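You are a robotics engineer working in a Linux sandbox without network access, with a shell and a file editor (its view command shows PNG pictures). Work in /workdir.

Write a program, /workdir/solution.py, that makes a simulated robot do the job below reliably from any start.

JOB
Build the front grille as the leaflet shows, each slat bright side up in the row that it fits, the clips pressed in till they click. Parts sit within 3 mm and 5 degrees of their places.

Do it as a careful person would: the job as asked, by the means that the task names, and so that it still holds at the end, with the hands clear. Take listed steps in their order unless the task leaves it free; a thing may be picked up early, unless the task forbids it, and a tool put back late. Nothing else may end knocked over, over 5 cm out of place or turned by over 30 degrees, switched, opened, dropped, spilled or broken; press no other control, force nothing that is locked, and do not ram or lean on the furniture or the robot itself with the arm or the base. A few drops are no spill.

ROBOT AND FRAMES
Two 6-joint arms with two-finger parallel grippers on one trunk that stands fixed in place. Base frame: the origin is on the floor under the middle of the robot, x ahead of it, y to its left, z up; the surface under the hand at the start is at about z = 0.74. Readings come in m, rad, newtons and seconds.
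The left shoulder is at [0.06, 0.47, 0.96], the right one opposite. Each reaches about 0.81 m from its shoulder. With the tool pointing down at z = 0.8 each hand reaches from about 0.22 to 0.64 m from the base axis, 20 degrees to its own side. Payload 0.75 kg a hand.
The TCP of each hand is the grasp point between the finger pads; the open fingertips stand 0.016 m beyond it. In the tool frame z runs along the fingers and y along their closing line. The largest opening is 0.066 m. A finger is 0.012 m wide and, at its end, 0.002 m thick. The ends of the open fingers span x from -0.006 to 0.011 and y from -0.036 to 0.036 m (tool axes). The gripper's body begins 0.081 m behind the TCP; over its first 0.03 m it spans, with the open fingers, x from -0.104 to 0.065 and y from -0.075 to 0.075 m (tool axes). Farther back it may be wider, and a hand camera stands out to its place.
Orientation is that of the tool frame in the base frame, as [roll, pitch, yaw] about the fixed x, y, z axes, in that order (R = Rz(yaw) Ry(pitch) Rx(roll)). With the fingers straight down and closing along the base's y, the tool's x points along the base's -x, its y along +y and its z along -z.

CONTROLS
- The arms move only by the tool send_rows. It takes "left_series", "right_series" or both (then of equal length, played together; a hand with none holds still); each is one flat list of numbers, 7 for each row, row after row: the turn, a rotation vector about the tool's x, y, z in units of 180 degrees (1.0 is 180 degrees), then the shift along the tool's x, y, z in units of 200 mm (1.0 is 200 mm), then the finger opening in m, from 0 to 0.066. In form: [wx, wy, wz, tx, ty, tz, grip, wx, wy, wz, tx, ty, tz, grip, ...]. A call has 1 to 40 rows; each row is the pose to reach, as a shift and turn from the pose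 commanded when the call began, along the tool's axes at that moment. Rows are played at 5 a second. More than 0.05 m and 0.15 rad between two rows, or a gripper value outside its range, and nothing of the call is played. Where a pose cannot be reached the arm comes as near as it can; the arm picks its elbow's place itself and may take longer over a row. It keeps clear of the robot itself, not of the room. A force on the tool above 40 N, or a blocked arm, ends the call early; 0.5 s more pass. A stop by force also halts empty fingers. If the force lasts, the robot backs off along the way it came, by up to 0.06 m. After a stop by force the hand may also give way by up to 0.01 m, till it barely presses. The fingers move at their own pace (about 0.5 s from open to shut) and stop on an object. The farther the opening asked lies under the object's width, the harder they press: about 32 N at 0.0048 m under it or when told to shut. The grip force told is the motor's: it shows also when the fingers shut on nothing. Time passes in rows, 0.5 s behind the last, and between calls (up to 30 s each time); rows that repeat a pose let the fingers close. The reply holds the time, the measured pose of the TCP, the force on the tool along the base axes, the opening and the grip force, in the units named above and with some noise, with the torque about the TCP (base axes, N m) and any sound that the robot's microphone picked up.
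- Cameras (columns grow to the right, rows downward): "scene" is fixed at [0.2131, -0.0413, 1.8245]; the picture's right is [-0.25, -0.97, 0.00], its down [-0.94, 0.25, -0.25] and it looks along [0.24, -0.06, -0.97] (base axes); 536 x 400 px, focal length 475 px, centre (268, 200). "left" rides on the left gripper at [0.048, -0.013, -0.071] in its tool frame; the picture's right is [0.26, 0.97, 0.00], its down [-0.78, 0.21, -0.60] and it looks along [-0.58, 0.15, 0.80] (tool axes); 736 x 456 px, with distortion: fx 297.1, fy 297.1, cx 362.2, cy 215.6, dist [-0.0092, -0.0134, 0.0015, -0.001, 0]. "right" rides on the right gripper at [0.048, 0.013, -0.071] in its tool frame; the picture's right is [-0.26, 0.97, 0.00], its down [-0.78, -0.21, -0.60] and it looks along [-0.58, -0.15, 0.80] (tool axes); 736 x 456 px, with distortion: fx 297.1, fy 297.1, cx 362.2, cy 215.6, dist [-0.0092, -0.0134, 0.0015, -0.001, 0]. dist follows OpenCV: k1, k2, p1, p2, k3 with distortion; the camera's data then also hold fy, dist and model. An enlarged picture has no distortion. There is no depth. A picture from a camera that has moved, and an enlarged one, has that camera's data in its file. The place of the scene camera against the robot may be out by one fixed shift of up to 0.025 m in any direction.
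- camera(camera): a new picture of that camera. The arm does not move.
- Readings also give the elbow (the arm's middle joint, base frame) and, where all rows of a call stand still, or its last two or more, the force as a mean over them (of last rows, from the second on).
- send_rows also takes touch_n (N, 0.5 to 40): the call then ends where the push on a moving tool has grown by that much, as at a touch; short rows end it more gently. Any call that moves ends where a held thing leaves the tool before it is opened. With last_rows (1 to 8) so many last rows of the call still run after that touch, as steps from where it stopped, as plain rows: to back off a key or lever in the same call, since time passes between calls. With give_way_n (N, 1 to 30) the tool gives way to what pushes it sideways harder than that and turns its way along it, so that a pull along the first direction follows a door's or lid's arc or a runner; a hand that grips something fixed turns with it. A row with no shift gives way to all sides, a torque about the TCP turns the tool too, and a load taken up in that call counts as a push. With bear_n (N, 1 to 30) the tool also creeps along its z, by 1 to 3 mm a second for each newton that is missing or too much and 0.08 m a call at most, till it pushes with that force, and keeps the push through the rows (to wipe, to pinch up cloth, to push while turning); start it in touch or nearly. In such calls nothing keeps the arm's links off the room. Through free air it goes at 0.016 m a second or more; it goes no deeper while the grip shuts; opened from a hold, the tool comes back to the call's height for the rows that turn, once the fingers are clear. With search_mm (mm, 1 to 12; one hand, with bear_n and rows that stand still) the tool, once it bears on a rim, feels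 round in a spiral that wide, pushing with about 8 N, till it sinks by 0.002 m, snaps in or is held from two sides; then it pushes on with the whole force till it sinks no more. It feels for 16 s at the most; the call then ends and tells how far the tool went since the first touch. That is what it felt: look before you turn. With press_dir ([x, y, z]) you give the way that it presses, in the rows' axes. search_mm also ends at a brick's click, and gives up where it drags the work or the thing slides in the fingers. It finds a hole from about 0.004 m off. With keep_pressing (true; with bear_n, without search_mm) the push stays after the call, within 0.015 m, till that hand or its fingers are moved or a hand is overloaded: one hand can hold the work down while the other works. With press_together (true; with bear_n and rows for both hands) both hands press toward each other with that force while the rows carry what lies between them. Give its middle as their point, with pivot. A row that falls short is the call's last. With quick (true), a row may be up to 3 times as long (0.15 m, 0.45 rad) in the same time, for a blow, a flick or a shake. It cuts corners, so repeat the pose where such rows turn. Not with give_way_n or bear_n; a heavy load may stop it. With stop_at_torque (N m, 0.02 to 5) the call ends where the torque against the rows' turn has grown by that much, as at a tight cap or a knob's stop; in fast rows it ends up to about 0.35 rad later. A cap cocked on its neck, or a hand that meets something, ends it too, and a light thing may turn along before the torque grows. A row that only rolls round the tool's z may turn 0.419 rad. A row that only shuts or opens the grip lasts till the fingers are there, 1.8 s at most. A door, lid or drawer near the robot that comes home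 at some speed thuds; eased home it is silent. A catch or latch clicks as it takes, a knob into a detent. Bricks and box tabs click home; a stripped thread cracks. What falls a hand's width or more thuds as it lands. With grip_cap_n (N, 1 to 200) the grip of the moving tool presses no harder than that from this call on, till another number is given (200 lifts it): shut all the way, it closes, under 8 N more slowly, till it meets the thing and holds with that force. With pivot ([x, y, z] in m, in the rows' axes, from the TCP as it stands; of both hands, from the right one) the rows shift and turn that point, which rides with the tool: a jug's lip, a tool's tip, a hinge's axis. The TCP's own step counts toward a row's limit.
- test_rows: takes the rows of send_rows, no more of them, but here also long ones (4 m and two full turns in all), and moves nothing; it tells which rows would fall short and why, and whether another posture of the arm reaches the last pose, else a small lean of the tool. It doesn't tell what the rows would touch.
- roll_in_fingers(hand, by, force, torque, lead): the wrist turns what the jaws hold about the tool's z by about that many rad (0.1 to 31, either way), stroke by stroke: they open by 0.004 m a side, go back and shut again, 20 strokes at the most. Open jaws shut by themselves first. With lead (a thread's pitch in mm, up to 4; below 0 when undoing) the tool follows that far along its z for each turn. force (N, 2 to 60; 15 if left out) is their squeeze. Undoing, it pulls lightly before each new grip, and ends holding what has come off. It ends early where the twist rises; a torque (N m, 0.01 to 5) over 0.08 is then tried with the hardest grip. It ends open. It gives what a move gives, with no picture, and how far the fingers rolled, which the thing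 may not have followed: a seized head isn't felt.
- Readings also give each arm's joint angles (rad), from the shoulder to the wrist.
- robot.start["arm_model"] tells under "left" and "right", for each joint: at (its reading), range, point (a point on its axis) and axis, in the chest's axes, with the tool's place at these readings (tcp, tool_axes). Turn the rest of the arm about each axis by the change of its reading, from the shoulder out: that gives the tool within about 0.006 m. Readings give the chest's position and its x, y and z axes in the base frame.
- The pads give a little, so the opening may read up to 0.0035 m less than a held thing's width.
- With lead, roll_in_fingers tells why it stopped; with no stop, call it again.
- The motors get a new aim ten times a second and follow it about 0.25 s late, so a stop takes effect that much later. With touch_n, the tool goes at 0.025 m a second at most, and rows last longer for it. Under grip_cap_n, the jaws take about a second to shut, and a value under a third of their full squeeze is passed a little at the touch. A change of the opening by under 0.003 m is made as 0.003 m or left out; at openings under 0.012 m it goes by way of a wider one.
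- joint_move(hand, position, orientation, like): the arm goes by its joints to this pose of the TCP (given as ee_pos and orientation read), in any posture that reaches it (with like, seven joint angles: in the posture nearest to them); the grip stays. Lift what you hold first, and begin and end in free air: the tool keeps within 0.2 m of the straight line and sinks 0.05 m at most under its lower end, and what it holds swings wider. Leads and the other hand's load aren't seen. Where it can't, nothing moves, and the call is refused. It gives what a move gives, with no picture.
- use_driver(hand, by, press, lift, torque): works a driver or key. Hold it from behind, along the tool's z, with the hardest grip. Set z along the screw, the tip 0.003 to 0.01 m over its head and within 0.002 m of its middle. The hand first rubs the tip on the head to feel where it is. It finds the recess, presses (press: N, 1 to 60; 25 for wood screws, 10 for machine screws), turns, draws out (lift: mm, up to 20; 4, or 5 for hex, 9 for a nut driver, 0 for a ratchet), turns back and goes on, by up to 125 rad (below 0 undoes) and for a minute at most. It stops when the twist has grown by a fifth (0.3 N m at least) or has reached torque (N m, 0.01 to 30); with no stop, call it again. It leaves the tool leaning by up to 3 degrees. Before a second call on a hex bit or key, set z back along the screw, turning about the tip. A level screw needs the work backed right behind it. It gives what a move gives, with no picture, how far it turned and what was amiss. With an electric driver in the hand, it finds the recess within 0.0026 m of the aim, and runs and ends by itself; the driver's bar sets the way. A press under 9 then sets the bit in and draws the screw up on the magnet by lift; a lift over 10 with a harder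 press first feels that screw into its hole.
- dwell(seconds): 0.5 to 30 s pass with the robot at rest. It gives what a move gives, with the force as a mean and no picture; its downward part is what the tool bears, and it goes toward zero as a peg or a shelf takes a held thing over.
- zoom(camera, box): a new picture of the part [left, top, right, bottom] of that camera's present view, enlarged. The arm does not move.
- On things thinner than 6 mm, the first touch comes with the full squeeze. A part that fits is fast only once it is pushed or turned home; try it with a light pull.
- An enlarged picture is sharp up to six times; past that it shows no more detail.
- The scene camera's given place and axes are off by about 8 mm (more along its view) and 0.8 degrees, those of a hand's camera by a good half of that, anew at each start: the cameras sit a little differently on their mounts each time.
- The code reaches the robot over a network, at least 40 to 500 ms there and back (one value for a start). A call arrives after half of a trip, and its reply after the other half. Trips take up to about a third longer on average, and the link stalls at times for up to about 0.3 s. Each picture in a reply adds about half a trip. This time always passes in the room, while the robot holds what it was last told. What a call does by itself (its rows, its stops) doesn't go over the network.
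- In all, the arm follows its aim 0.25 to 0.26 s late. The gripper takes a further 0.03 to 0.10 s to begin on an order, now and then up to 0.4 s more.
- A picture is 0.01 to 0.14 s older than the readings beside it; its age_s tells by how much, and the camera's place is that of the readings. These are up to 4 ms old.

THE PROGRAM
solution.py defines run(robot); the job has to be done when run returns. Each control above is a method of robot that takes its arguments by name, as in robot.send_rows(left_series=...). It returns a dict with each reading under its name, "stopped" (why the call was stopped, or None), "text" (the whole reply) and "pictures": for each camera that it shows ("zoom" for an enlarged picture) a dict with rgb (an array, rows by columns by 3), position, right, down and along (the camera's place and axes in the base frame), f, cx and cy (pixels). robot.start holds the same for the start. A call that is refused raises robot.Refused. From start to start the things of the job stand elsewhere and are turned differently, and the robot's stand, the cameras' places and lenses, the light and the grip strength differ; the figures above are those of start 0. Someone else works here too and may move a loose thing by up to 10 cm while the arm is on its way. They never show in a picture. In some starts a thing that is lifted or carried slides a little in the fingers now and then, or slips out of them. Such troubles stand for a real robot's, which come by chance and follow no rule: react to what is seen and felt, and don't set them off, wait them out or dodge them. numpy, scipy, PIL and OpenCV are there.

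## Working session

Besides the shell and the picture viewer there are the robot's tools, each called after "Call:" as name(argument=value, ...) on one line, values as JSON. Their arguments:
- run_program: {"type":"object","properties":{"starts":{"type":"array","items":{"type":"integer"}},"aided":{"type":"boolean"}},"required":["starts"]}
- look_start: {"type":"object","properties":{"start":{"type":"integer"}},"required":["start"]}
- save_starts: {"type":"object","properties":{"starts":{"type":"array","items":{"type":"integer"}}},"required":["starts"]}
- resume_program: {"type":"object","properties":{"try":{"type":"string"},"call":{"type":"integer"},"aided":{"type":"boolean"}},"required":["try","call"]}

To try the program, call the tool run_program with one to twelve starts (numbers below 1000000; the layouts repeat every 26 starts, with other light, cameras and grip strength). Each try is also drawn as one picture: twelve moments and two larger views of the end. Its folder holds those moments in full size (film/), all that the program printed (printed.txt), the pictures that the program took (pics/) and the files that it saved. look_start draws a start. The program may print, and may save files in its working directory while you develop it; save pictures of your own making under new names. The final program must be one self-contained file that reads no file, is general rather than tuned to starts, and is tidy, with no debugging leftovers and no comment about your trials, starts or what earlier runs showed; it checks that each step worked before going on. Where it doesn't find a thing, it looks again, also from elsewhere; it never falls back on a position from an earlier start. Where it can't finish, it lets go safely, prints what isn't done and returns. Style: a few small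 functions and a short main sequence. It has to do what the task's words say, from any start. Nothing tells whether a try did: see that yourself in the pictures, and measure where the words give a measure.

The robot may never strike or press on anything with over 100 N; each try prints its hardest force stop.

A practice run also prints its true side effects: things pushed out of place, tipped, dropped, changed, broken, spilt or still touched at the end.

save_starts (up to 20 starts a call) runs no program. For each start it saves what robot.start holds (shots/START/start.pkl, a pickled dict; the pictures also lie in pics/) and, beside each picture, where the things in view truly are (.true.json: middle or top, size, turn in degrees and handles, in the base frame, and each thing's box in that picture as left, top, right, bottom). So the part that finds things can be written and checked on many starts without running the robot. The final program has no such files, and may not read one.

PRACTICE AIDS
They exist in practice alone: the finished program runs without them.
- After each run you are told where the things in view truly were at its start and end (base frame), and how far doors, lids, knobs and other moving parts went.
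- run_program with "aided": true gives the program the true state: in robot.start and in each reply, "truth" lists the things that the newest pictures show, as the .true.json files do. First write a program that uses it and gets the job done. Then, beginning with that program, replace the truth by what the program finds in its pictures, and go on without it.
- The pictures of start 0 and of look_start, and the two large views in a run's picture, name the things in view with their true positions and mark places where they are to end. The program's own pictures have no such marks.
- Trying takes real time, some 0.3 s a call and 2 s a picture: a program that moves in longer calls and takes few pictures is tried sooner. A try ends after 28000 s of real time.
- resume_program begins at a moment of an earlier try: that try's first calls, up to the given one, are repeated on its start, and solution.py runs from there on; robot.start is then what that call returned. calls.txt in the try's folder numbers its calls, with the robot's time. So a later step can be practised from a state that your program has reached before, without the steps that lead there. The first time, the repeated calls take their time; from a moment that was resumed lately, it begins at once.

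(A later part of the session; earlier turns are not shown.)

```bash
cd /workdir && cat src/f_bench.py src/g_plan.py
```

```text
# ---------------------------------------------------------------- moving about

LIFT = 0.07
TABLE_TOP = Body([box([-1, -2, 0], [2, 2, TABLE])])
PLATFORM = Body([box([-1, -2, 0], [0.19, 2, 0.9])])
SLAT_GAZES = [pose(-0.055 * X), pose(0.055 * X)]
WIDE_GAZES = [pose(0.04 * Y) @ turned(X, -8), pose(-0.04 * Y) @ turned(X, 8)]
HAND_BOXES = np.array([[[-20, -76, -98], [20, 76, -70]], [[-40, -30, -200], [32, 30, -88]],
                       [[18, -26, -92], [65, 26, -68]], [[-118, -27, -137], [-38, 27, -92]]]) / 1000


@functools.lru_cache(maxsize=None)
def hand_body(width):
    return Body(finger_solids(width) + [box(*corners) for corners in HAND_BOXES])


def carried(arm, T):
    """The hand at T and what it holds, each with its pose."""
    return [(hand_body(round(arm.width, 3)), T)] + ([(arm.load.body, T @ inv(arm.grasp.pose))] if arm.load else [])


def gaps(bodies, things):
    return np.array([min(gap(*body, *thing) for body in bodies) for thing in things])


class Bench:
    """Both arms, the cameras, and the things on the table, each a body with its pose."""

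    def __init__(self, robot):
        self.robot, self.things = robot, {}
        self.arms = [Arm(robot, side) for side in ("left", "right")]
        self.scene_pose = camera_pose(robot.start["pictures"]["scene"])
        self.frame, self.grille = None, [prism(FRAME_OUTLINE, 0, FRAME_HEIGHT)]
        self.scene = self.earlier = self.stray = None
        for arm in self.arms:
            arm.jump(arm.parked)

    def other(self, arm):
        return self.arms[arm is self.arms[0]]

    def walls(self):
        """What a hand in transit has to keep clear of: everything low counts as a raised table."""
        leaflet = [self.things["leaflet"]] if "leaflet" in self.things else []
        return [(TABLE_TOP, pose(0.04 * Z)), (PLATFORM, np.eye(4))] + leaflet

    def travel(self, arm, q):
        """Takes the arm to q, by a higher and nearer way where the straight one is not free."""
        if q is None:
            raise Trouble(f"a pose is out of the {arm.side} arm's reach")
        if arm.lost:
            arm.jump(arm.goal)
        things, ends = self.walls() + carried(self.other(arm), self.other(arm).tool()), [arm.tool(arm.goal), arm.tool(q)]
        needed = np.min([gaps(carried(arm, T), things) for T in ends], axis=0).clip(max=0.025) - 0.002
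        best = -0.012, None
        for rise, back in ((0, 0), (0.04, 0.01), (0.08, 0.04), (0.14, 0.02), (0.06, 0.1), (0.14, 0.1), (0.2, 0.15)):
            vias = [arm.solve(pose(rise * Z + back * unit((arm.shoulder - T[:3, 3]) * [1, 1, 0])) @ T) for T in ends]
            stops = [arm.goal] + [via for via in vias if via is not None and rise] + [q]
            path = [row for a, b in zip(stops, stops[1:]) for row in arm.swing(a, b)]
            spare = min((gaps(carried(arm, arm.tool(row)), things) - needed).min() for row in path)
            best = max(best, (spare, path), key=lambda option: option[0])
            if spare >= 0:
                break
        if rise: LOG('travel', arm.side, rise, back, round(best[0], 4))
        if best[1] is None:
            raise Trouble(f"there is no free way for the {arm.side} arm")
        if not arm.follow(best[1]):
            raise Trouble(f"the {arm.side} arm was stopped: {arm.reply['stopped']}")

    def park(self, *arms):
        for arm in arms:
            if norm(arm.goal - arm.parked) > 0.01:
                self.travel(arm, arm.parked)

    def eye_posture(self, arm, eye, gaze):
        """The posture in which the camera is at eye, whose z axis lies this far off the fingers' way."""
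        return arm.solve(eye @ DOWN @ turned(Y, gaze) @ pose(-arm.mount[:3, 3]))

    def is_free(self, arm, q):
        return gaps([(hand_body(OPEN), arm.tool(q))], self.walls()).min() > 0.012

    def look_from(self, arm, q):
        self.park(self.other(arm))
        arm.grip = OPEN
        self.travel(arm, q)
        arm.rest()
        return arm.unfingered(arm.look())

    def look_across(self, T, distance, shifts):
        """Views from above with T's x axis across the picture, one for each shift; the hand leans if it must."""
        point = T[:3, 3]
        arms = sorted(self.arms, key=lambda arm: norm(arm.shoulder - point))
        for lean, arm in itertools.product(np.arange(0, 0.8, 0.07), arms):
            above = pose(point, lean * unit(np.cross(point - arm.shoulder, Z))) @ pose(turn=yaw_of(T) * Z)
            paths = [[self.eye_posture(arm, above @ shift @ turned(Z, spin) @ pose(distance * Z), 15) for shift in shifts]
                     for spin in (90, -90)]
            paths = [path for path in paths if all(q is not None and self.is_free(arm, q) for q in path)]
            if paths:
                return [self.look_from(arm, q) for q in min(paths, key=lambda path: abs(path[0][5] - arm.goal[5]))]
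        LOG('cannot look at', point)
        return []

    def look_around(self, point, count=3):
        """Close views of a point, from directions that differ as much as the arms allow."""
        def cost(option):
            arm, q, way, strain = option
            likeness = sum(max(0, 0.55 - norm(way - other)) for _, _, other, _ in chosen)
            effort = (arm is not chosen[-1][0]) + 0.15 * norm(q - chosen[-1][1]) if chosen else 0
            return strain + 12 * likeness + effort

        options, chosen, grille = [], [], Body(self.grille)
        for arm, tilt, way, spin, gaze in itertools.product(self.arms, (17, 30, 42), range(0, 360, 30), range(0, 360, 45), (15, 33)):
            eye = pose(point) @ turned(Z, way) @ turned(Y, tilt) @ turned(Z, spin) @ pose(0.17 * Z)
            q = self.eye_posture(arm, eye, gaze)
            if q is not None:
                hidden = max(0, 0.006 - grille.distance(apply(inv(self.frame), np.linspace(point, eye[:3, 3], 30))))
                options.append((arm, q, eye[:3, 2], tilt / 20 + gaze / 40 + 5 * max(0, 0.9 - q[2]) + 400 * hidden))
        for _ in range(count):
            chosen += itertools.islice((option for option in sorted(options, key=cost) if self.is_free(*option[:2])), 1)
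        LOG('around', *['%s %s %.1f %.2f;' % (a.side[0], w.round(2), s, q[2]) for a, q, w, s in chosen])
        return [self.look_from(arm, q) for arm, q, _, _ in sorted(chosen, key=lambda option: option[0].side)]

    def side_views(self, arm):
        """Enlarged views by the scene camera of the fingers from the side, against the bare table."""
        scene, options = self.scene, []
        points = grid([0.36, -0.6], [0.53, 0.61], TABLE + 0.19, 0.08).reshape(-1, 3)
        around = scene.project(points[:, None] + grid([-0.05] * 2, [0.05] * 2, 0, 0.005).reshape(-1, 3))
        clutter = np.nan_to_num(scene.sample(blackness(scene), around), nan=1).mean(axis=1)
        for (point, share), spin, side in itertools.product(zip(points, clutter), range(0, 360, 20), (90, -90)):
            q = arm.solve(axes_along(point, scene.T[:3, 3] - point) @ turned(X, spin) @ turned(Z, side))
            if q is not None:
                options.append((10 * share ** 0.5 + 0.4 * norm(q - arm.goal) + 5 * max(0, q[4] - 1.5), q))
        self.park(self.other(arm))
        options.sort(key=lambda option: option[0])
        for _, q in options:
            if norm(q - arm.goal) > 0.6 and self.is_free(arm, q):
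                self.travel(arm, q)
                arm.rest()
                size = np.array(scene.light.shape[::-1]) / 2
                middle = np.clip(scene.project(arm.tool()[:3, 3]) / 2, size / 11, size * 10 / 11)
                window = np.r_[middle - size / 12, middle + size / 12].round()
                yield View(self.robot.zoom(camera="scene", box=window.tolist())["pictures"]["zoom"], scene.T)

    def overview(self):
        """The scene camera's whole view, put together from four enlarged quarters."""
        self.park(*self.arms)
        height, width = (size // 2 for size in self.robot.start["pictures"]["scene"]["rgb"].shape[:2])
        quarters = [self.robot.zoom(camera="scene", box=[x, y, x + width, y + height])["pictures"]["zoom"]
                    for y in (0, height) for x in (0, width)]
        a, b, c, d = (quarter["rgb"] for quarter in quarters)
        return View(dict(quarters[0], rgb=np.vstack([np.hstack([a, b]), np.hstack([c, d])])), self.scene_pose)

    def sightings(self):
        """The scene camera's view and then, for as long as more are asked for, the hands' views.

        The grille is blanked out, but for what has changed on it since the step began.
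        """
        self.scene = self.overview()
        self.earlier = self.earlier or self.scene
        if self.note_things(self.scene):
            self.measure_frame(self.look_across(self.frame, 0.27, SLAT_GAZES))
        yield self.scene.without(self.frame, self.grille, 1, changes(self.scene, self.earlier))
        for y in (0, 0.3, -0.3, 0.55, -0.55):
            for view in self.look_across(pose([0.48, y, TABLE]), 0.33, [np.eye(4)]):
                yield view.without(self.frame, self.grille, 1)

    def measure_frame(self, views):
        frame, share = fit_outline(self.frame, views, frame_edges, lambda view: view.warmth + view.light / 2,
                                   [0.004, 0.004, 0, 0, 0, 0.02], (9, 4, 3, 3))
        LOG('frame', round(share, 2), mm(step_to(self.frame, frame)[[0, 1, 5]]))
        if share > 0.5:
            self.frame = frame

    def measure_stand(self, views):
        if "stand" in self.things:
            body, T = self.things["stand"]
            self.things["stand"] = body, fit_stand(views, T, 9)

    def note_things(self, view):
        """Notes where the larger things stand that a hand may meet; tells whether the frame has moved."""
        frame, share = spot_frame(view, [0.01, 0.01, 0, 0, 0, 0.05])
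        moved = share > 0.5 and norm(step_to(self.frame, frame) * [1, 1, 0, 0, 0, 0.15]) > 0.005
        if moved:
            LOG('frame moved', mm(step_to(self.frame, frame)))
            self.frame = frame
        found = {"stand": (spot_stand(view), STAND_SOLIDS), "leaflet": (spot_leaflet(view, self.frame), [LEAFLET_SOLID]),
                 "rest": (spot_rest(view), [prism(bar, 0, 0.012) for bar in REST_BARS])}
        LOG('things', round(share, 2), mm(step_to(self.frame, frame)[[0, 1, 5]]), np.round([v[0][0] for v in found.values()], 2))
        self.things = {name: (Body(solids), T) for name, ((score, T), solids) in found.items() if score > 0.15}
        return moved

    def set_up(self):
        """Ties the scene camera and both arms to the frame."""
        for _ in range(3):
            scene = self.overview()
            seen, _ = spot_frame(scene, [0.01, 0.01, 0.03, 0.01, 0.01, 0.05])
            self.frame = frame = pose([*seen[:2, 3], TABLE], yaw_of(seen) * Z)
            self.scene_pose = scene.T = frame @ inv(seen) @ scene.T
            self.note_things(scene)
            views = []
            for arm in self.arms:
                views.append(watch_honeycomb(self, arm, frame))
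                self.park(arm)
            if not self.note_things(self.overview()) and all(len(v) >= 7 and calibrate(arm, v, frame) for arm, v in zip(self.arms, views)):
                for arm in self.arms:
                    find_fingers(self, arm)
                return
            self.arms = [Arm(self.robot, arm.side) for arm in self.arms]
            for arm in self.arms:
                arm.jump(arm.parked)
        raise Trouble("the arms could not be calibrated on the frame")
# ---------------------------------------------------------------- planning grasps

TIP = np.array([0.0034, 0, 0.0157])
Grasp = collections.namedtuple("Grasp", "pose spot width cost")
Hold = collections.namedtuple("Hold", "arm grasp tool opening cost")


class Part:
    """A kind of part: its body, its grasps, and the turns after which it looks the same."""

    def __init__(self, solids, spins, entry=0.0, sway=(0, 0)):
        self.body, self.grasps = Body(solids), []
        self.twins = [turned(Z, spin) for spin in spins]
        self.entry, self.sway, self.is_clip = entry, sway, solids is CLIP_SOLIDS

    def add_grasps(self, spot, width, beyond, leans, cost):
        """Grasps that close along the spot's y axis, the fingertips reaching beyond it."""
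        for lean in sorted({*leans, *np.negative(leans)}):
            self.grasps.append(Grasp(spot @ turned(Y, lean) @ DOWN @ pose(beyond * Z - TIP), spot[:3, 3], width, cost))


def slat_part(length):
    part = Part([box([-length / 2, -0.005, -0.008], [length / 2, 0.005, 0.008])], (0, 180), 0.016, (0.004, 0.002))
    for x in (0, 0.035, -0.035, 0.07, -0.07):
        part.add_grasps(pose(x * X), 0.01, 0.005, (0, 12, 24, 33), 900 * x * x)
        for roll, width, beyond in ((90, 0.016, 0.0028), (-90, 0.016, 0.0028), (180, 0.01, 0.005)):
            part.add_grasps(pose(x * X) @ turned(X, roll), width, beyond, (0, 12, 24), 900 * x * x)
    return part


def surround_part():
    part = Part(SURROUND_SOLIDS, (0,), 0.007, (0.0025, 0.002))
    for x, y, spin in itertools.product((0, 0.035, -0.035), (0.085, -0.085), (0, 180)):
        part.add_grasps(pose([x, y, 0.0095]) @ turned(Z, spin), 0.02, 0.0025, (0, 12, 24, 33), 4000 * x * x)
    return part


def clip_part():
    part = Part(CLIP_SOLIDS, range(0, 360, 15), 0.028, (0.0014, 0.0014))
    for lean in (0, 12, 24, 33):
        part.add_grasps(pose((0.003 + 0.004 * np.sin(np.radians(lean))) * Z), 0.017, 0, [lean], 0)
    part.add_grasps(pose(0.005 * Z), 0.017, 0.004, (42, 53, 65, 77, 90, 103, 113, 122), 1)
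    part.add_grasps(pose(0.005 * Z), 0.017, 0.0015, (53, 65, 77, 90, 103), 8)
    part.add_grasps(pose(-0.013 * Z), 0.0066, 0.0045, (77, 90, 103, 113, 122, 140, 160, 180), 0)
    part.add_grasps(pose(-0.019 * Z), 0.0066, 0.003, (45, 60, 68, 90, 103, 113, 122), 3)
    part.add_grasps(pose(0.005 * Z) @ turned(X, 90), 0.0098, -0.004, [0], 1)
    part.add_grasps(pose(-0.009 * Z) @ turned(X, 90), 0.038, 0.0025, [0], 4)
    return part


def shut_fingertips():
    """A spot to be touched with shut fingertips, as a part."""
    part = Part(CLIP_SOLIDS, range(0, 360, 15))
    part.add_grasps(np.eye(4), 0, 0, (0, 12, 24, 33), 0)
    for roll in (15, -15, 30, -30):
        part.add_grasps(turned(X, roll), 0, 0, (0, 24), 2)
    return part


def tightness(least_gap):
    return (max(0, 0.004 - least_gap) / 0.0015) ** 2


def holds(arms, part, T, things, spares, skews=(0 * Z,), held=None):
    """The best way for each arm to have each grasp on a part that lies at T.

    A hand that comes down turned by one of the skews turns the part as it shuts; a wide one may jam.
    With held, that grasp alone counts, and the joints may come closer to their limits.
    """
    found, leeway = [], LEEWAY / 2 if held else 0
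    for arm, grasp in itertools.product(arms, [held] if held else part.grasps):
        options, wide = [], grasp.width > 0.015
        for twin, skew in itertools.product(part.twins, skews):
            spot = apply(T @ twin, grasp.spot)
            tool = pose(spot, skew) @ pose(-spot) @ T @ twin @ grasp.pose
            ends = [arm.solve(raised(tool, height), leeway) if tool[2, 2] < -0.55 else None for height in (-0.005, LIFT)]
            if all(q is not None for q in ends):
                strain = 8 * (1 + tool[2, 2]) + 5 * max(0, 0.9 - ends[1][2]) + 0.1 * ends[0][5] ** 2
                awry = 10 * norm(skew) + 10 * (wide and skew.any())
                options.append((grasp.cost + strain + awry, tool, grasp.width + norm(skew) * (0.006 if wide else 0.014)))
        best = Hold(arm, grasp, None, None, 40)
        for cost, tool, width in sorted(options, key=lambda option: option[0]):
            for spare in spares:
                extra, opening = 400 * (spares[0] - spare), round(width + spare, 3)
                if cost + extra < best.cost:
                    least = gaps([(hand_body(opening), tool)], things + [(TABLE_TOP, pose(-0.002 * Z))]).min()
                    best = min(best, Hold(arm, grasp, tool, opening, cost + extra + tightness(least)), key=lambda h: h.cost)
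        if best.tool is not None:
            found.append(best)
    return found


def meeting(bench, part, giver, taker):
    """Where one hand can pass the part to the other: the cost, and the poses of both hands."""
    a, options = giver.grasp.pose, []
    for twin in part.twins:
        b = twin @ taker.grasp.pose
        if -0.75 < a[:3, 2] @ b[:3, 2] < 0.6:
            options.append((2 * abs(a[:3, 1] @ b[:3, 1]), b))
    best = 20, None
    for cost, b in sorted(options, key=lambda option: option[0]):
        if cost >= best[0]:
            break
        cost += tightness(gap(hand_body(round(giver.grasp.width + 0.008, 3)), a,
                              hand_body(round(taker.grasp.width + 0.012, 3)), b) - 0.001)
        leftward = unit(b[:3, 2] - a[:3, 2]) * np.sign(giver.arm.shoulder[1])
        middle, up = pose((a[:3, 3] + b[:3, 3]) / 2), -unit(a[:3, 2] + b[:3, 2])
        middle[:3, :3] = np.c_[np.cross(leftward, up), leftward, up]
        for pitch, roll, x, y in itertools.product((-15, -45), (0, 20, -20), (0.42, 0.48), (0, 0.08, -0.08)):
            T = pose([x, y, TABLE + 0.18]) @ turned(Y, pitch) @ turned(X, roll) @ inv(middle)
            tools = [(arm, T @ tool @ pose(-back * Z)) for arm, tool in ((giver.arm, a), (taker.arm, b)) for back in (0, 0.06)]
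            if cost < best[0] and all(arm.solve(tool) is not None for arm, tool in tools):
                if gaps([(part.body, T)] + [(hand_body(0.03), tool) for _, tool in tools], bench.walls()).min() > 0.02:
                    best = cost, (T @ a, T @ b)
    return best


def plan(bench, part, takes, puts):
    """The cheapest chain of holds from a take, by way of hand-overs, to a put; empty if there is none."""
    def offer(cost, chain):
        put = ends.get((chain[-1].arm, id(chain[-1].grasp)))
        heapq.heappush(queue, (cost + min(put.cost if put else np.inf, 8 + least), next(order), cost, chain))

    ends = {(put.arm, id(put.grasp)): put for put in sorted(puts, key=lambda put: -put.cost)}
    least, queue, order, reached = min((put.cost for put in puts), default=np.inf), [], itertools.count(), set()
    for take in takes:
        offer(take.cost, [take])
    while queue and queue[0][0] < 70:
        total, _, cost, chain = heapq.heappop(queue)
        key = chain[-1].arm, id(chain[-1].grasp)
        if key in reached:
            continue
        if chain[-1].tool is None:
            extra, tools = meeting(bench, part, *chain[-2:])
            if tools:
                offer(cost + extra, chain[:-1] + [chain[-1]._replace(tool=tools)])
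        elif key in ends and cost + ends[key].cost <= total:
            LOG('plan', round(total, 1), *['%s %s %d c%.1f %s;' % (h.arm.side[0], mm(apply(h.grasp.pose, TIP)), np.degrees(np.arccos(-h.grasp.pose[2, 2])), h.cost, h.opening) for h in chain + [ends[key]]])
            return chain + [ends[key]]
        else:
            reached.add(key)
            for grasp in part.grasps:
                offer(cost + 8 + grasp.cost, chain + [Hold(bench.other(key[0]), grasp, None, None, 0)])
    return []
```

```bash
cd /workdir && cat src/h_hands.py src/i_job.py src/x_dev.py src/x_full.py; cat mk.sh
```

```text
# ---------------------------------------------------------------- handling parts

def close_on(arm, part, tool, grasp, slack=0.004):
    """Shuts the fingers for a grasp meant for the pose tool; the pads centre the part, the rest stays."""
    arm.set_grip(0)
    held = inv(grasp.pose)
    shift = step_to(held, inv(arm.tool()) @ tool @ held)
    LOG('closed', arm.side, mm(arm.width), mm(grasp.width), mm(shift))
    if arm.width < SHUT or abs(arm.width - grasp.width) > slack:
        arm.set_grip(min(OPEN, max(arm.width, grasp.width) + 0.008))
        return False
    arm.load, arm.grasp = part, grasp._replace(pose=inv(stepped(held, shift * [1, 0, 1, 0, 1, 0])))
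    return True


def let_go(arm):
    arm.load = None
    arm.set_grip(max(arm.width, arm.grasp.width) + 0.009)


def check_grip(arm):
    if arm.width < SHUT:
        arm.load = None
        raise Trouble("the part slipped out of the fingers")


def lifts_stand(bench, arm):
    """Whether the hand's camera sees the clip stand off the table."""
    if "stand" not in bench.things:
        return False
    view, T = arm.look(), bench.things["stand"][1]
    spots = apply(T, grid([-0.1, -0.02], [0.101, 0.021], 0.005, 0.004))
    yellow = np.float32((yellowness(view) > 0.55) & (view.light > 30))
    down, up = (np.nan_to_num(view.sample(yellow, view.project(spots + lift * Z))).mean() for lift in (0, LIFT))
    LOG('stand', round(down, 2), round(up, 2))
    return up > 0.5 * down + 0.15


def approach(bench, arm, tool):
    """Brings the empty hand, open, to where its camera sees what the pose tool is meant for."""
    q = arm.solve(raised(tool, 0.04) @ pose(-0.05 * Z), LEEWAY / 2)
    return bench.look_from(arm, arm.solve(raised(tool, LIFT), LEEWAY) if q is None else q)


def pick(bench, part, T, take):
    arm, view = take.arm, approach(bench, take.arm, take.tool)
    shift, share = seen_shift(view, T, part.body.solids[:1] if part.is_clip else part.body.solids,
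                              redness if part.is_clip else lambda view: view.warmth)
    LOG('confirm', round(share, 2), mm(shift))
    OUT.setdefault('confirm', []).append((len(arm.robot.log), part.body.solids, T, pose(shift) @ T))
    tool = pose(shift * (share > 0.5)) @ take.tool
    arm.set_grip(take.opening)
    miss = arm.close_in(lambda: tool, -0.028 * Z)
    held = miss < 0.007 and close_on(arm, part, tool, take.grasp, 0.03 if part.is_clip else 0.004)
    arm.slide(raised(tool, LIFT), 0.008)
    if not held:
        raise Trouble("the fingers did not get hold of the part")
    check_grip(arm)
    if part.is_clip and lifts_stand(bench, arm):
        arm.slide(tool, 0.005)
        let_go(arm)
        arm.slide(raised(tool, LIFT), 0.008)
        raise Trouble("the stand came up with the clip")
    return arm


def inspect_clip(bench, arm):
    """Makes known how the clip lies in the fingers."""
    if not -0.002 < arm.width - arm.grasp.width < 0:
        raise Trouble("the clip is askew in the fingers")
    for view in itertools.islice(bench.side_views(arm), 3):
        check_grip(arm)
        OUT.setdefault('side', []).append((len(arm.robot.log), arm.tool(), arm.width, inv(arm.grasp.pose)))
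        held = measure_held(view, arm.tool(), inv(arm.grasp.pose))
        if held is not None:
            arm.grasp = arm.grasp._replace(pose=inv(held))
            return
    raise Trouble("the clip is not to be seen in the fingers")


def hand_over(bench, giver, hold):
    def target():
        giver.take(taker.reply)
        return giver.tool() @ inv(giving) @ taking

    part, taker, (giving, taking) = giver.load, hold.arm, hold.tool
    bench.park(taker)
    bench.travel(giver, giver.solve(giving))
    giver.rest()
    check_grip(giver)
    taker.set_grip(hold.grasp.width + 0.012)
    bench.travel(taker, taker.solve(target() @ pose(-0.06 * Z), LEEWAY))
    held = taker.close_in(target, 0.022 * taking[:3, 2]) < 0.004 and close_on(taker, part, target(), hold.grasp)
    leaver = giver if held else taker
    if held:
        let_go(giver)
    leaver.slide(leaver.tool(leaver.goal) @ pose(-0.05 * Z), 0.008)
    bench.park(leaver)
    if not held:
        raise Trouble("the other hand did not get hold of the part")
    return taker


def lower(arm, tool):
    """Lowers the held part, swaying it past the edges, till it is blocked; returns what is missing."""
    part, trace = arm.load, []
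    corners = itertools.cycle(rectangle(*part.sway) @ (tool @ inv(arm.grasp.pose))[:3, :2].T)
    missing = step_to(tool, arm.tool())[:3]
    for height in np.arange(part.entry + 0.001, -0.006, -0.002):
        lag = missing[2] - height
        sway = (missing[2] > part.entry / 4) * (lag > 0.0045 if part.is_clip else np.clip(lag / 0.006, 1, 1.5))
        arm.slide(pose(sway * next(corners) + height * Z) @ tool, 0.003)
        check_grip(arm)
        missing = step_to(tool, arm.tool())[:3]
        trace.append('%.1f,%.1f,%.1f' % tuple(mm(missing @ OUT['frame'][:3, :3] - part.is_clip * height * Z)))
        if missing[2] - height > (0.012 if not part.is_clip else 0.009 if missing[2] > part.entry / 4 else 0.004):
            break
    LOG('low', mm(missing[2]), *trace)
    return missing


def insert(bench, arm, tool):
    """Lowers the held part into its place and lets go, unless it is a clip that misses its hole."""
    bench.travel(arm, arm.solve(raised(tool, LIFT), LEEWAY))
    check_grip(arm)
    arm.settle(raised(tool, arm.load.entry + 0.006), tool)
    missing = lower(arm, tool)
    if not arm.load.is_clip or missing[2] < 0.014 and norm(missing[:2]) < 0.006:
        arm.slide(raised(tool, max(0, missing[2] - 0.003)))
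        let_go(arm)
    arm.slide(raised(tool, LIFT), 0.008)


def set_down(bench, arm):
    """Lays what the hand holds, as flat as it can, on a bare spot of the table."""
    def lowered(tool):
        return raised(tool, TABLE + 0.001 - min(apply(T, body.points)[:, 2].min() for body, T in carried(arm, tool)))

    things = [*bench.things.values(), (Body(bench.grille), bench.frame), (PLATFORM, np.eye(4))]
    taken, held = cv2.dilate(greyness(bench.scene), np.ones((25, 25))), inv(arm.grasp.pose)
    spots = grid([0.36, -0.64], [0.62, 0.66], 0, 0.04).reshape(-1, 3)
    flat = min((lowered(DOWN @ turned(Y, lean)) for lean in range(-39, 40, 3)),
               key=lambda tool: apply(tool @ held, arm.load.body.middle)[2] + 0.01 * tool[2, 2])
    for spot in spots[np.argsort(norm(spots - [0.46, 0.6 * arm.shoulder[1], 0], axis=1))]:
        for yaw in range(0, 360, 30):
            tool = pose(spot) @ turned(Z, yaw) @ flat
            above = arm.solve(raised(tool, LIFT))
            under = bench.scene.sample(taken, bench.scene.project(apply(tool @ held, arm.load.body.points))[None])
            if above is not None and arm.solve(tool) is not None and under.max() < 0.5 \
                    and gaps(carried(arm, tool), things).min() > 0.03:
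                bench.travel(arm, above)
                arm.slide(tool, 0.008)
                let_go(arm)
                arm.slide(raised(tool, LIFT), 0.008)
                return
    raise Trouble("there is no bare spot to lay the part on")


def press(bench, T):
    """Presses the head of the clip at T with shut fingertips; tells whether it clicked."""
    hold = min(holds(bench.arms, shut_fingertips(), raised(T, 0.01), [], [0]), key=lambda hold: hold.cost)
    arm, tool = hold.arm, hold.tool
    bench.park(bench.other(arm))
    bench.travel(arm, arm.solve(raised(tool, LIFT)))
    arm.set_grip(0)
    arm.settle(raised(tool, 0.022), tool)
    clicks = arm.clicks
    for depth in np.arange(0.002, 0.06, 0.004):
        arm.slide(raised(tool, -depth), 0.004)
        sunk, force = tool[2, 3] - arm.tool()[2, 3], arm.reply[arm.side + "_wrist_force"]
        if arm.clicks > clicks or arm.lost or norm(force) > 37 or sunk > 0.006:
            break
    LOG('press', mm(depth), mm(step_to(tool, arm.tool())[:3]), force, arm.clicks - clicks)
    arm.slide(raised(tool, LIFT), 0.008)
    return arm.clicks > clicks
# ---------------------------------------------------------------- the job

TRIES = 6
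DECK = 0.024
TAPS = np.insert([[0, 0], [0, 0], *circle(0.0022, 5), *circle(0.004, 7)], 2, 0, axis=1)
HOLES = [[0.1517, 0.085], [-0.1517, 0.085], [0.1143, -0.085], [-0.1143, -0.085]]


def move_part(bench, part, T, things, targets, chance):
    """Takes the part at T to whichever target is the easiest; returns that target's index."""
    def puts(arms, held=None):
        return [put for target in targets for put in holds(arms, part, target, fixed + things[:1], [0.009], held=held)]

    fixed = [*bench.things.values(), (PLATFORM, np.eye(4))]
    lying = part.is_clip and abs(T[2, 2]) < 0.9
    skews = [0.25 * (yaw * Z + tilt * T[:3, 1]) for yaw in range(-3, 4) for tilt in (-1, 0, 1)] if lying else [0 * Z]
    takes = [take._replace(cost=take.cost + chance()) for take in holds(bench.arms, part, T, fixed + things, [0.012, 0.007], skews)]
    if not takes:
        raise Trouble("the part lies where no hand can take it")
    ends = puts(bench.arms)
    arm = pick(bench, part, T, (plan(bench, part, takes, ends) or sorted(takes, key=lambda take: take.cost))[0])
    taps = iter(TAPS)
    for _ in TAPS:
        if part.is_clip:
            inspect_clip(bench, arm)
        chain = plan(bench, part, [Hold(arm, arm.grasp, arm.tool(), None, 0)], ends + puts([arm], arm.grasp))
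        if not chain:
            break
        if len(chain) > 2:
            arm = hand_over(bench, arm, chain[1])
            continue
        insert(bench, arm, pose(next(taps)) @ chain[1].tool)
        if not arm.load:
            return np.argmin([norm((target - chain[1].tool)[:3, 3]) for target in targets])
    raise Trouble("the part does not get into its place")


def sits(T, seat, points):
    return norm(apply(T, points) - apply(seat, points), axis=1).max() < 0.004


def slat_guesses(bench, length):
    if bench.stray is not None:
        yield bench.stray
    for view in bench.sightings():
        score, surround = spot_surround(view)
        view = view.without(surround, SURROUND_SOLIDS, 6) if score > 0.45 else view
        yield from (T for T, _ in sorted(spot_slats(view), key=lambda slat: abs(slat[1] - length)))


def find_slat(bench, length):
    """The pose of the slat of this length, and the other slats near it."""
    for guess in slat_guesses(bench, length):
        views = bench.look_across(guess, 0.25, SLAT_GAZES)
        if not views:
            continue
        bars = spot_slats(views[0].without(bench.frame, bench.grille, 1), guess[:2, 3] + [[-0.25], [0.25]])
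        near = [T for T, _ in bars if abs(apply(inv(guess), T[:3, 3])[1]) < 0.06]
        if not any(abs(apply(inv(guess), T[:3, 3])[1]) < 0.015 for T in near):
            near.append(guess)
        slats = [measure_slat(views, T) or (raised(T, -0.004), 0.3) for T in near]
        for T, found in slats:
            if found == length:
                return T, [(slat_part(other).body, S) for S, other in slats if norm((S - T)[:3, 3]) > 0.008]
    raise Trouble("the slat is nowhere to be seen")


def slat_seat(bench, row):
    return bench.frame @ pose([0, 0.054 - 0.027 * row, 0.016])


def fit_slat(bench, row, chance):
    T, neighbours = find_slat(bench, SLAT_LENGTHS[row])
    floor = Body([prism(FRAME_OUTLINE, 0, 0.008)]), bench.frame
    move_part(bench, slat_part(SLAT_LENGTHS[row]), T, [floor] + neighbours, [slat_seat(bench, row)], chance)


def slat_sits(bench, row):
    views = bench.look_across(slat_seat(bench, row), 0.27, SLAT_GAZES)
    bench.measure_frame(views)
    T, length = measure_slat(views, raised(slat_seat(bench, row), 0.012)) or (None, None)
    LOG('SEATED', length and mm(step_to(np.eye(4), inv(slat_seat(bench, row)) @ T)))
    bench.stray = length and raised(T, 0.007)
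    return length == SLAT_LENGTHS[row] and sits(T, slat_seat(bench, row), np.outer([-0.15, 0.15], X) + 0.007 * Z)


def measure_surround(bench, guess, on_frame):
    """The surround's pose near the guess; None if it is not there."""
    views = bench.look_across(guess, 0.27, WIDE_GAZES)
    if views:
        T, share = fit_outline(guess, views, surround_edges, lambda view: -view.light if on_frame else view.warmth,
                               [0.01, 0.01, 0.004, 0.02, 0.02, 0.05], (14, 6, 3, 3))
        LOG('surround', round(share, 2), mm(step_to(guess, T)))
        return T if share > 0.55 else None


def find_surround(bench):
    if bench.stray is not None:
        return bench.stray
    for view in bench.sightings():
        score, guess = spot_surround(view)
        T = measure_surround(bench, guess, False) if score > 0.3 else None
        if T is not None:
            return T
    raise Trouble("the surround is nowhere to be seen")


def fit_surround(bench, chance):
    T = find_surround(bench)
    deck = Body([prism(FRAME_OUTLINE, 0, DECK)]), bench.frame
    move_part(bench, surround_part(), T, [deck], [raised(bench.frame, DECK)], chance)


def surround_sits(bench):
    """Whether the surround lies flat on the deck; if so, the frame's place is taken from it."""
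    T = bench.stray = measure_surround(bench, raised(bench.frame, DECK), True)
    if T is None:
        return False
    frame = pose([*T[:2, 3], TABLE], yaw_of(T) * Z)
    heights = apply(T, prism(SURROUND_OUTER, 0, 0))[:, 2] - TABLE - DECK
    LOG('SEATED', mm(heights[:4]))
    if heights.max() < 0.0025:
        bench.frame, bench.stray = frame, None
    return bench.stray is None


def find_clips(bench):
    """The poses of a loose clip and of its neighbours."""
    for view in bench.sightings():
        for place in sorted(spot_clips(view), key=lambda place: place[0] < 0.33):
            views = bench.look_around(np.r_[place[:2], TABLE + 0.015])
            clips = views and measure_clips([view.without(bench.frame, bench.grille, 1) for view in views], place)
            if clips:
                bench.measure_stand(views)
                return clips
    raise Trouble("no clip is to be seen")


def fit_clip(bench, holes, chance):
    """Sets a clip into one of the open holes and presses it till it clicks."""
    part, clips = clip_part(), sorted(find_clips(bench), key=lambda T: T[2, 2] < 0.99)
    if clips[0][2, 2] > 0.99 and abs(clips[0][2, 3] - TABLE - 0.0335) < 0.003:
        clips[0][2, 3] = TABLE + 0.034
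    seats = [pose([*hole, DECK + SURROUND_HEIGHT + 0.001]) for hole in holes]
    grille = Body([prism(FRAME_OUTLINE, 0, 0.029), prism(SURROUND_OUTER, 0, 0.036)]), bench.frame
    clicks = sum(arm.clicks for arm in bench.arms)
    index = move_part(bench, part, clips[0], [grille] + [(part.body, T) for T in clips[1:]],
                      [bench.frame @ seat for seat in seats], chance)
    for count in range(4):
        if sum(arm.clicks for arm in bench.arms) > clicks:
            del holes[index]
            return
        if count < 3 and (count == 0 or surround_sits(bench)):
            press(bench, bench.frame @ seats[index])
    raise Trouble("the clip does not click")


def free_hands(bench):
    """Lays down whatever the hands still hold."""
    for arm in bench.arms:
        arm.rest()
        if arm.load and arm.width > SHUT:
            set_down(bench, arm)
        arm.load = None


def attempt(bench, name, work, done):
    """Repeats a step, with more and more chance in its plan, till it is seen to be done."""
    rng = np.random.default_rng(0)
    bench.earlier = bench.stray = None
    for count in range(TRIES):
        try:
            LOG('=====', name, count)
            work(lambda: rng.uniform(0, 3 * count))
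        except Trouble as trouble:
            LOG('TROUBLE', trouble)
            free_hands(bench)
        if done():
            return
    raise Trouble(f"{name} is not in place")


def build(robot):
    bench = Bench(robot)
    bench.set_up()
    SAVE(bench)
    for row in range(5):
        attempt(bench, f"slat {row + 1}", lambda chance: fit_slat(bench, row, chance), lambda: slat_sits(bench, row))
    attempt(bench, "the surround", lambda chance: fit_surround(bench, chance), lambda: surround_sits(bench))
    bench.grille += [prism(SURROUND_OUTER, 0, 0.04)] + [prism(circle(0.009) + hole, 0, 0.051) for hole in HOLES]
    holes = list(HOLES)
    for count in range(1, 5):
        attempt(bench, f"clip {count}", lambda chance: fit_clip(bench, holes, chance),
                lambda: len(holes) == 4 - count and surround_sits(bench))
    bench.park(*bench.arms)
import pickle
np.set_printoptions(precision=4, suppress=True, linewidth=200)
class Tap:
    def __init__(s, robot): s.robot, s.start, s.log = robot, robot.start, []; s.Refused = robot.Refused; s.truth = robot.start.get('truth'); _tap[:] = [s]; globals()['_log_file'] = 'log.txt'
    def __getattr__(s, name):
        def call(**kw):
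            r = getattr(s.robot, name)(**kw)
            s.log.append((name, kw, {k: v for k, v in r.items() if k != 'pictures'})); s.pictures = r.get('pictures')
            if r.get('stopped'): LOG('STOP', name, r['stopped'])
            if r.get('truth'): s.truth = r['truth']
            return r
        return call
def tool(p, yaw=0, lean=0, leandir=0):
    a = np.radians(leandir)
    return pose(p, np.radians(lean) * np.array([np.sin(a), -np.cos(a), 0])) @ turned(Z, yaw) @ DOWN
def park(arm):
    s = np.sign(arm.shoulder[1]); return np.array([s * 1.07, -0.1, 1.6, 0, 1.5, 0])
def slim(v):
    d = dict(v.__dict__); d.pop('rgb'); d.pop('light'); d.pop('warmth'); return d
LOGS = []
def LOG(*a):
    LOGS.append(' '.join(str(x) for x in a))
    if _log_file: open(_log_file, 'a').write('%s %s\n' % (len(_tap[0].log) if _tap else '', LOGS[-1]))
_log_file = None; _tap = []
def mm(x): return (np.asarray(x) * 1000).round(1)
OUT = {}
def SAVE(b): OUT['cal'] = {a.side: dict(base=a.base, offsets=a.offsets, mount=a.mount, tip=a.tip) for a in b.arms}; OUT['frame'] = b.frame; OUT['scene'] = b.scene_pose; OUT['given'] = {a.side: a.given_mount for a in b.arms}; OUT['shape'] = b.robot.start['pictures']['scene']['rgb'].shape
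def truth(b, name):
    return [t for t in b.robot.truth or [] if name in t['name']]
def PEEK(arm):
    arm.look(); n = 'clip' if arm.load.body.radius < 0.05 else 'surround' if len(arm.load.twins) == 1 else 'grille slat'
    OUT.setdefault('peeks', []).append((len(arm.robot.log), arm.side, arm.tool(), arm.held, n, arm.robot.truth))
def run(robot):
    robot = Tap(robot)
    try: build(robot)
    except Trouble as t: print('NOT DONE', t)
    except Exception:
        import traceback; t = traceback.format_exc(); LOG(t); print(t[-250:])
    finally:
        OUT['log'] = robot.log; pickle.dump(OUT, open('out.pkl', 'wb'))
#!/bin/bash
cd /workdir/src; cat [a-w]_*.py x_dev.py x_$1.py > ../solution.py; python3 -c "import ast;ast.parse(open('../solution.py').read())"
```

```bash
cd /workdir && cat dev/lg.sh dev/lib.py dev/ed.py dev/mkres.py src/x_res.py dev/sm.py; ls dev; ls runs | tail -20
```

```text
#!/bin/bash
# lg.sh run start [pattern of lines to drop] [from call] [to call]
grep -v '^ \|^$' /workdir/runs/$(printf %03d $1)_start$2/log.txt | awk -v a=${4:-0} -v b=${5:-99999} '$1>=a && $1<=b' | grep -Ev " (${3:-zzz})" | tr -s ' ' | sed 's/\[ /[/g; s/ \]/]/g' | cut -c1-230
import glob,json,pickle,time,sys,os
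for f in sorted(glob.glob('/workdir/src/[a-w]_*.py')): exec(compile(open(f).read(),f,'exec'))
exec(open('/workdir/src/x_dev.py').read())
from u import mont,gam,rd,ld
def pic(f):
    p=json.load(open(f)); p['rgb']=cv2.imread(f[:-4]+'png')[...,::-1].copy()
    for k in ('position','right','down','along','dist'):
        if k in p: p[k]=np.array(p[k],float)
    return p
def pics(n,s,kind='*'): return [pic(f) for f in sorted(glob.glob(rd(n,s)+f'/pics/*_{kind}.json')) if 'true' not in f]
class Fake:
    def __init__(s,start): s.start=pickle.load(open(f'/workdir/shots/{start%26}/start.pkl','rb')); s.queue=[]
    def camera(s,camera): return {'pictures':{camera:s.queue.pop(0)}}
    def zoom(s,camera,box): return {'pictures':{'zoom':s.queue.pop(0)}}
def asview(arm,p): arm.robot.queue=[p]; return arm.look()
def draw(view,T,outline,im=None,col=(0,255,0),spacing=0.004):
    im=gam(np.nan_to_num(view.rgb)).copy() if im is None else im
    P,_=along(*outline(view,T),spacing)
    for u in view.project(apply(T,P)):
        if abs(u).max()<5000: cv2.circle(im,(int(round(u[0])),int(round(u[1]))),1,col,-1)
    return im
def stitched(o):
    t=o['tiles']; p=dict(t[0]); p['rgb']=np.vstack([np.hstack([t[0]['rgb'],t[1]['rgb']]),np.hstack([t[2]['rgb'],t[3]['rgb']])]); return p
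def survey(s): return ld(15 if s<12 else 16,s,'out.pkl')
def things(s): return json.load(open(f'/workdir/shots/{s%26}/pics/000_scene.true.json'))['things']
def calarm(s,side,c):
    a=Arm(Fake(s),side); a.base,a.offsets,a.mount,a.tip=c['base'],c['offsets'],c['mount'],c['tip']; return a
def runarm(n,s,side,c):
    f=Fake(s); f.start['pictures'][side]=pics(n,s,side)[0]; a=Arm(f,side); a.base,a.offsets,a.mount,a.tip=c['base'],c['offsets'],c['mount'],c['tip']; return a
def runviews(n,s,lo=0,hi=99999,kinds=('left','right')):
    "calibrated hand views of a run, by call number"
    o=ld(n,s,'out.pkl'); files=sorted((f for f in glob.glob(rd(n,s)+'/pics/*.json') if 'true' not in f),key=lambda f:int(os.path.basename(f).split('_')[0]))
    calls=[(i+1,e) for i,e in enumerate(o['log']) if e[0] in('camera','zoom')]; files=files[len(files)-len(calls):]; out=[]
    for (c,e),f in zip(calls,files):
        side=e[1]['camera']
        if lo<=c<=hi and side in kinds:
            p=pic(f)
            if side=='scene': v=View(p,o['scene'])
            else:
                a=calarm(s,side,o['cal'][side]); a.given_mount=o['given'][side] if 'given' in o else a.given_mount
                a.take(next(x[2] for x in o['log'][c-1::-1] if side+'_grip_width' in x[2])); v=asview(a,p); v.tool=v.T@inv(a.mount)
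            v.call,v.side,v.pic=c,side,p; out.append(v)
    return out,o
def rect(v,T,lo,hi,z,cell):
    return np.nan_to_num(v.sample(v.rgb,v.project(apply(T,grid(lo,hi,z,cell)))))[::-1]
def bench_of(n,s):
    o=ld(n,s,'out.pkl'); b=Bench.__new__(Bench); b.arms=[calarm(s,side,o['cal'][side]) for side in ('left','right')]; b.frame=o['frame']
    b.things={k:(Body(v[0]),v[1]) for k,v in o.get('things',{}).items()}; b.grille=[prism(FRAME_OUTLINE,0,FRAME_HEIGHT)]; b.scene_pose=o['scene']
    for a in b.arms: a.goal=a.q=a.parked
    return b,o
import glob
def path(f): return glob.glob('/workdir/src/'+f+'*')[0]
def sub(f,a,b,n=1):
    s=open(path(f)).read(); assert s.count(a)>=1,(f,a); open(path(f),'w').write(s.replace(a,b) if n==0 else s.replace(a,b,n))
def cut(f,a,b,new):
    s=open(path(f)).read(); i=s.index(a); j=s.index(b,i) if b else len(s); open(path(f),'w').write(s[:i]+new+s[j:])
# mkres.py run start exp : builds solution.py for resume_program
import sys,base64,zlib,subprocess
from lib import *
n,s,exp=int(sys.argv[1]),int(sys.argv[2]),sys.argv[3]
o=ld(n,s,'out.pkl'); st={k:o[k] for k in('cal','frame','scene')}
if 'given' in o: st['given']=o['given']; st['shape']=o['shape']
else:
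    p=pickle.load(open(f'/workdir/shots/{s}/start.pkl','rb')); st['shape']=p['pictures']['scene']['rgb'].shape
    f=Fake(s); f.start=p; st['given']={x:Arm(f,x).given_mount for x in('left','right')}
blob=base64.b64encode(zlib.compress(pickle.dumps(st))).decode()
src=''.join(open(f).read() for f in sorted(glob.glob('/workdir/src/[a-w]_*.py')))+open('/workdir/src/x_dev.py').read()
src+=f'\nimport base64,zlib\nST=pickle.loads(zlib.decompress(base64.b64decode("{blob}")))\n'+open('/workdir/src/x_res.py').read()+open(f'/workdir/src/x_{exp}.py').read()
compile(src,'s','exec'); open('/workdir/solution.py','w').write(src)
def restore(robot):
    r = robot.send_rows(left_series=[0, 0, 0, 0, 0, 0, robot.start['left_grip_width']]) if 'left_ee_pos' in robot.start else robot.dwell(seconds=0.5)
    st = dict(r); st['pictures'] = {'scene': dict(rgb=np.zeros(ST['shape']))}
    for side in ('left', 'right'):
        T = pose(r[side + '_ee_pos'], Rotation.from_euler('xyz', r[side + '_orientation']).as_rotvec()) @ ST['given'][side]
        st['pictures'][side] = dict(position=T[:3, 3], right=T[:3, 0], down=T[:3, 1], along=T[:3, 2])
    robot.start = st
    b = Bench.__new__(Bench); b.robot, b.things, b.frame, b.scene_pose = robot, {}, ST['frame'], ST['scene']
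    b.arms = [Arm(robot, s) for s in ('left', 'right')]
    for a in b.arms:
        a.__dict__.update(ST['cal'][a.side]); a.jump(a.q)
    SAVE(b)
    return b
def run(robot):
    robot = Tap(robot)
    try: go(restore(robot))
    except Trouble as t: print('NOT DONE', t)
    except Exception:
        import traceback; t = traceback.format_exc(); LOG(t); print(t[-250:])
    finally:
        OUT['log'] = robot.log; pickle.dump(OUT, open('out.pkl', 'wb'))
# sm.py run [starts]: short summary of full runs
import sys,glob,re,pickle,os
n=int(sys.argv[1]); dirs=sorted(glob.glob('/workdir/runs/%03d_start*'%n),key=lambda d:int(d.split('start')[1]))
for d in dirs:
    s=int(d.split('start')[1])
    if sys.argv[2:] and str(s) not in sys.argv[2:]: continue
    out=[]
    for l in open(d+'/log.txt'):
        w=l.split(None,1)
        if len(w)<2: continue
        if w[1].startswith('====='):
            m=w[1].split(); out.append('| %s%s@%s'%(m[1][0]+m[2][0] if m[1]!='the' else 'S',"'"*int(m[-1]),w[0]))
        elif w[1].startswith('TROUBLE'): out.append('T(%s)'%w[1][8:45].strip())
        elif w[1].startswith('STOP'): out.append('STOP(%s)'%re.sub(r'.*?\): ','',w[1])[:32].strip())
        elif w[1].startswith('frame moved'): out.append('FRAME MOVED')
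        elif w[1].startswith('cannot'): out.append('nolook')
        elif w[1].startswith('plan'): out.append('p%.0f/%d'%(float(w[1].split()[1]),w[1].count(';')-2))
        elif w[1].startswith('press'): out.append('click' if w[1].strip().endswith('1') else 'NOCLICK')
        elif 'Error' in l: out.append(l.strip())
    print(s,s%26,' '.join(out)); print('   ',open(d+'/printed.txt').read().strip()[-200:])
aims.py
base0.py
c1.py
c2.py
c3.py
c4.py
c5.py
c6.py
c7.py
cal.pkl
cal2.pkl
cal3.pkl
cam0.py
d32.pkl
e1.py
e2.py
e3.py
e4.py
e5.py
e6.py
e7.py
e8.py
e9.py
ed.py
fing0.py
h1.py
h2.py
kin0.py
kin1.py
kin2.py
lat0.py
lg.sh
lib.py
loc0.py
mkres.py
p1.py
p2.py
p3.py
p4.py
p5.py
p6.py
q1.py
q10.py
q11.py
q2.py
q3.py
q4.py
q5.py
q6.py
q7.py
q8.py
q9.py
r1.py
r2.py
r3.py
r4.py
r5.py
real.py
s0.py
s1.py
s10.py
s2.py
s3.py
s4.py
s5.py
s6.py
s7.py
s8.py
s9.py
sm.py
t1.py
t2.py
t3.py
u.py
v1.py
v2.py
035_start30
035_start32
035_start36
035_start44
036_start27
036_start30
036_start32
036_start38
036_start42
036_start44
036_start46
036_start51
037_start29
037_start37
037_start39
037_start41
037_start43
037_start48
037_start49
037_start51
```

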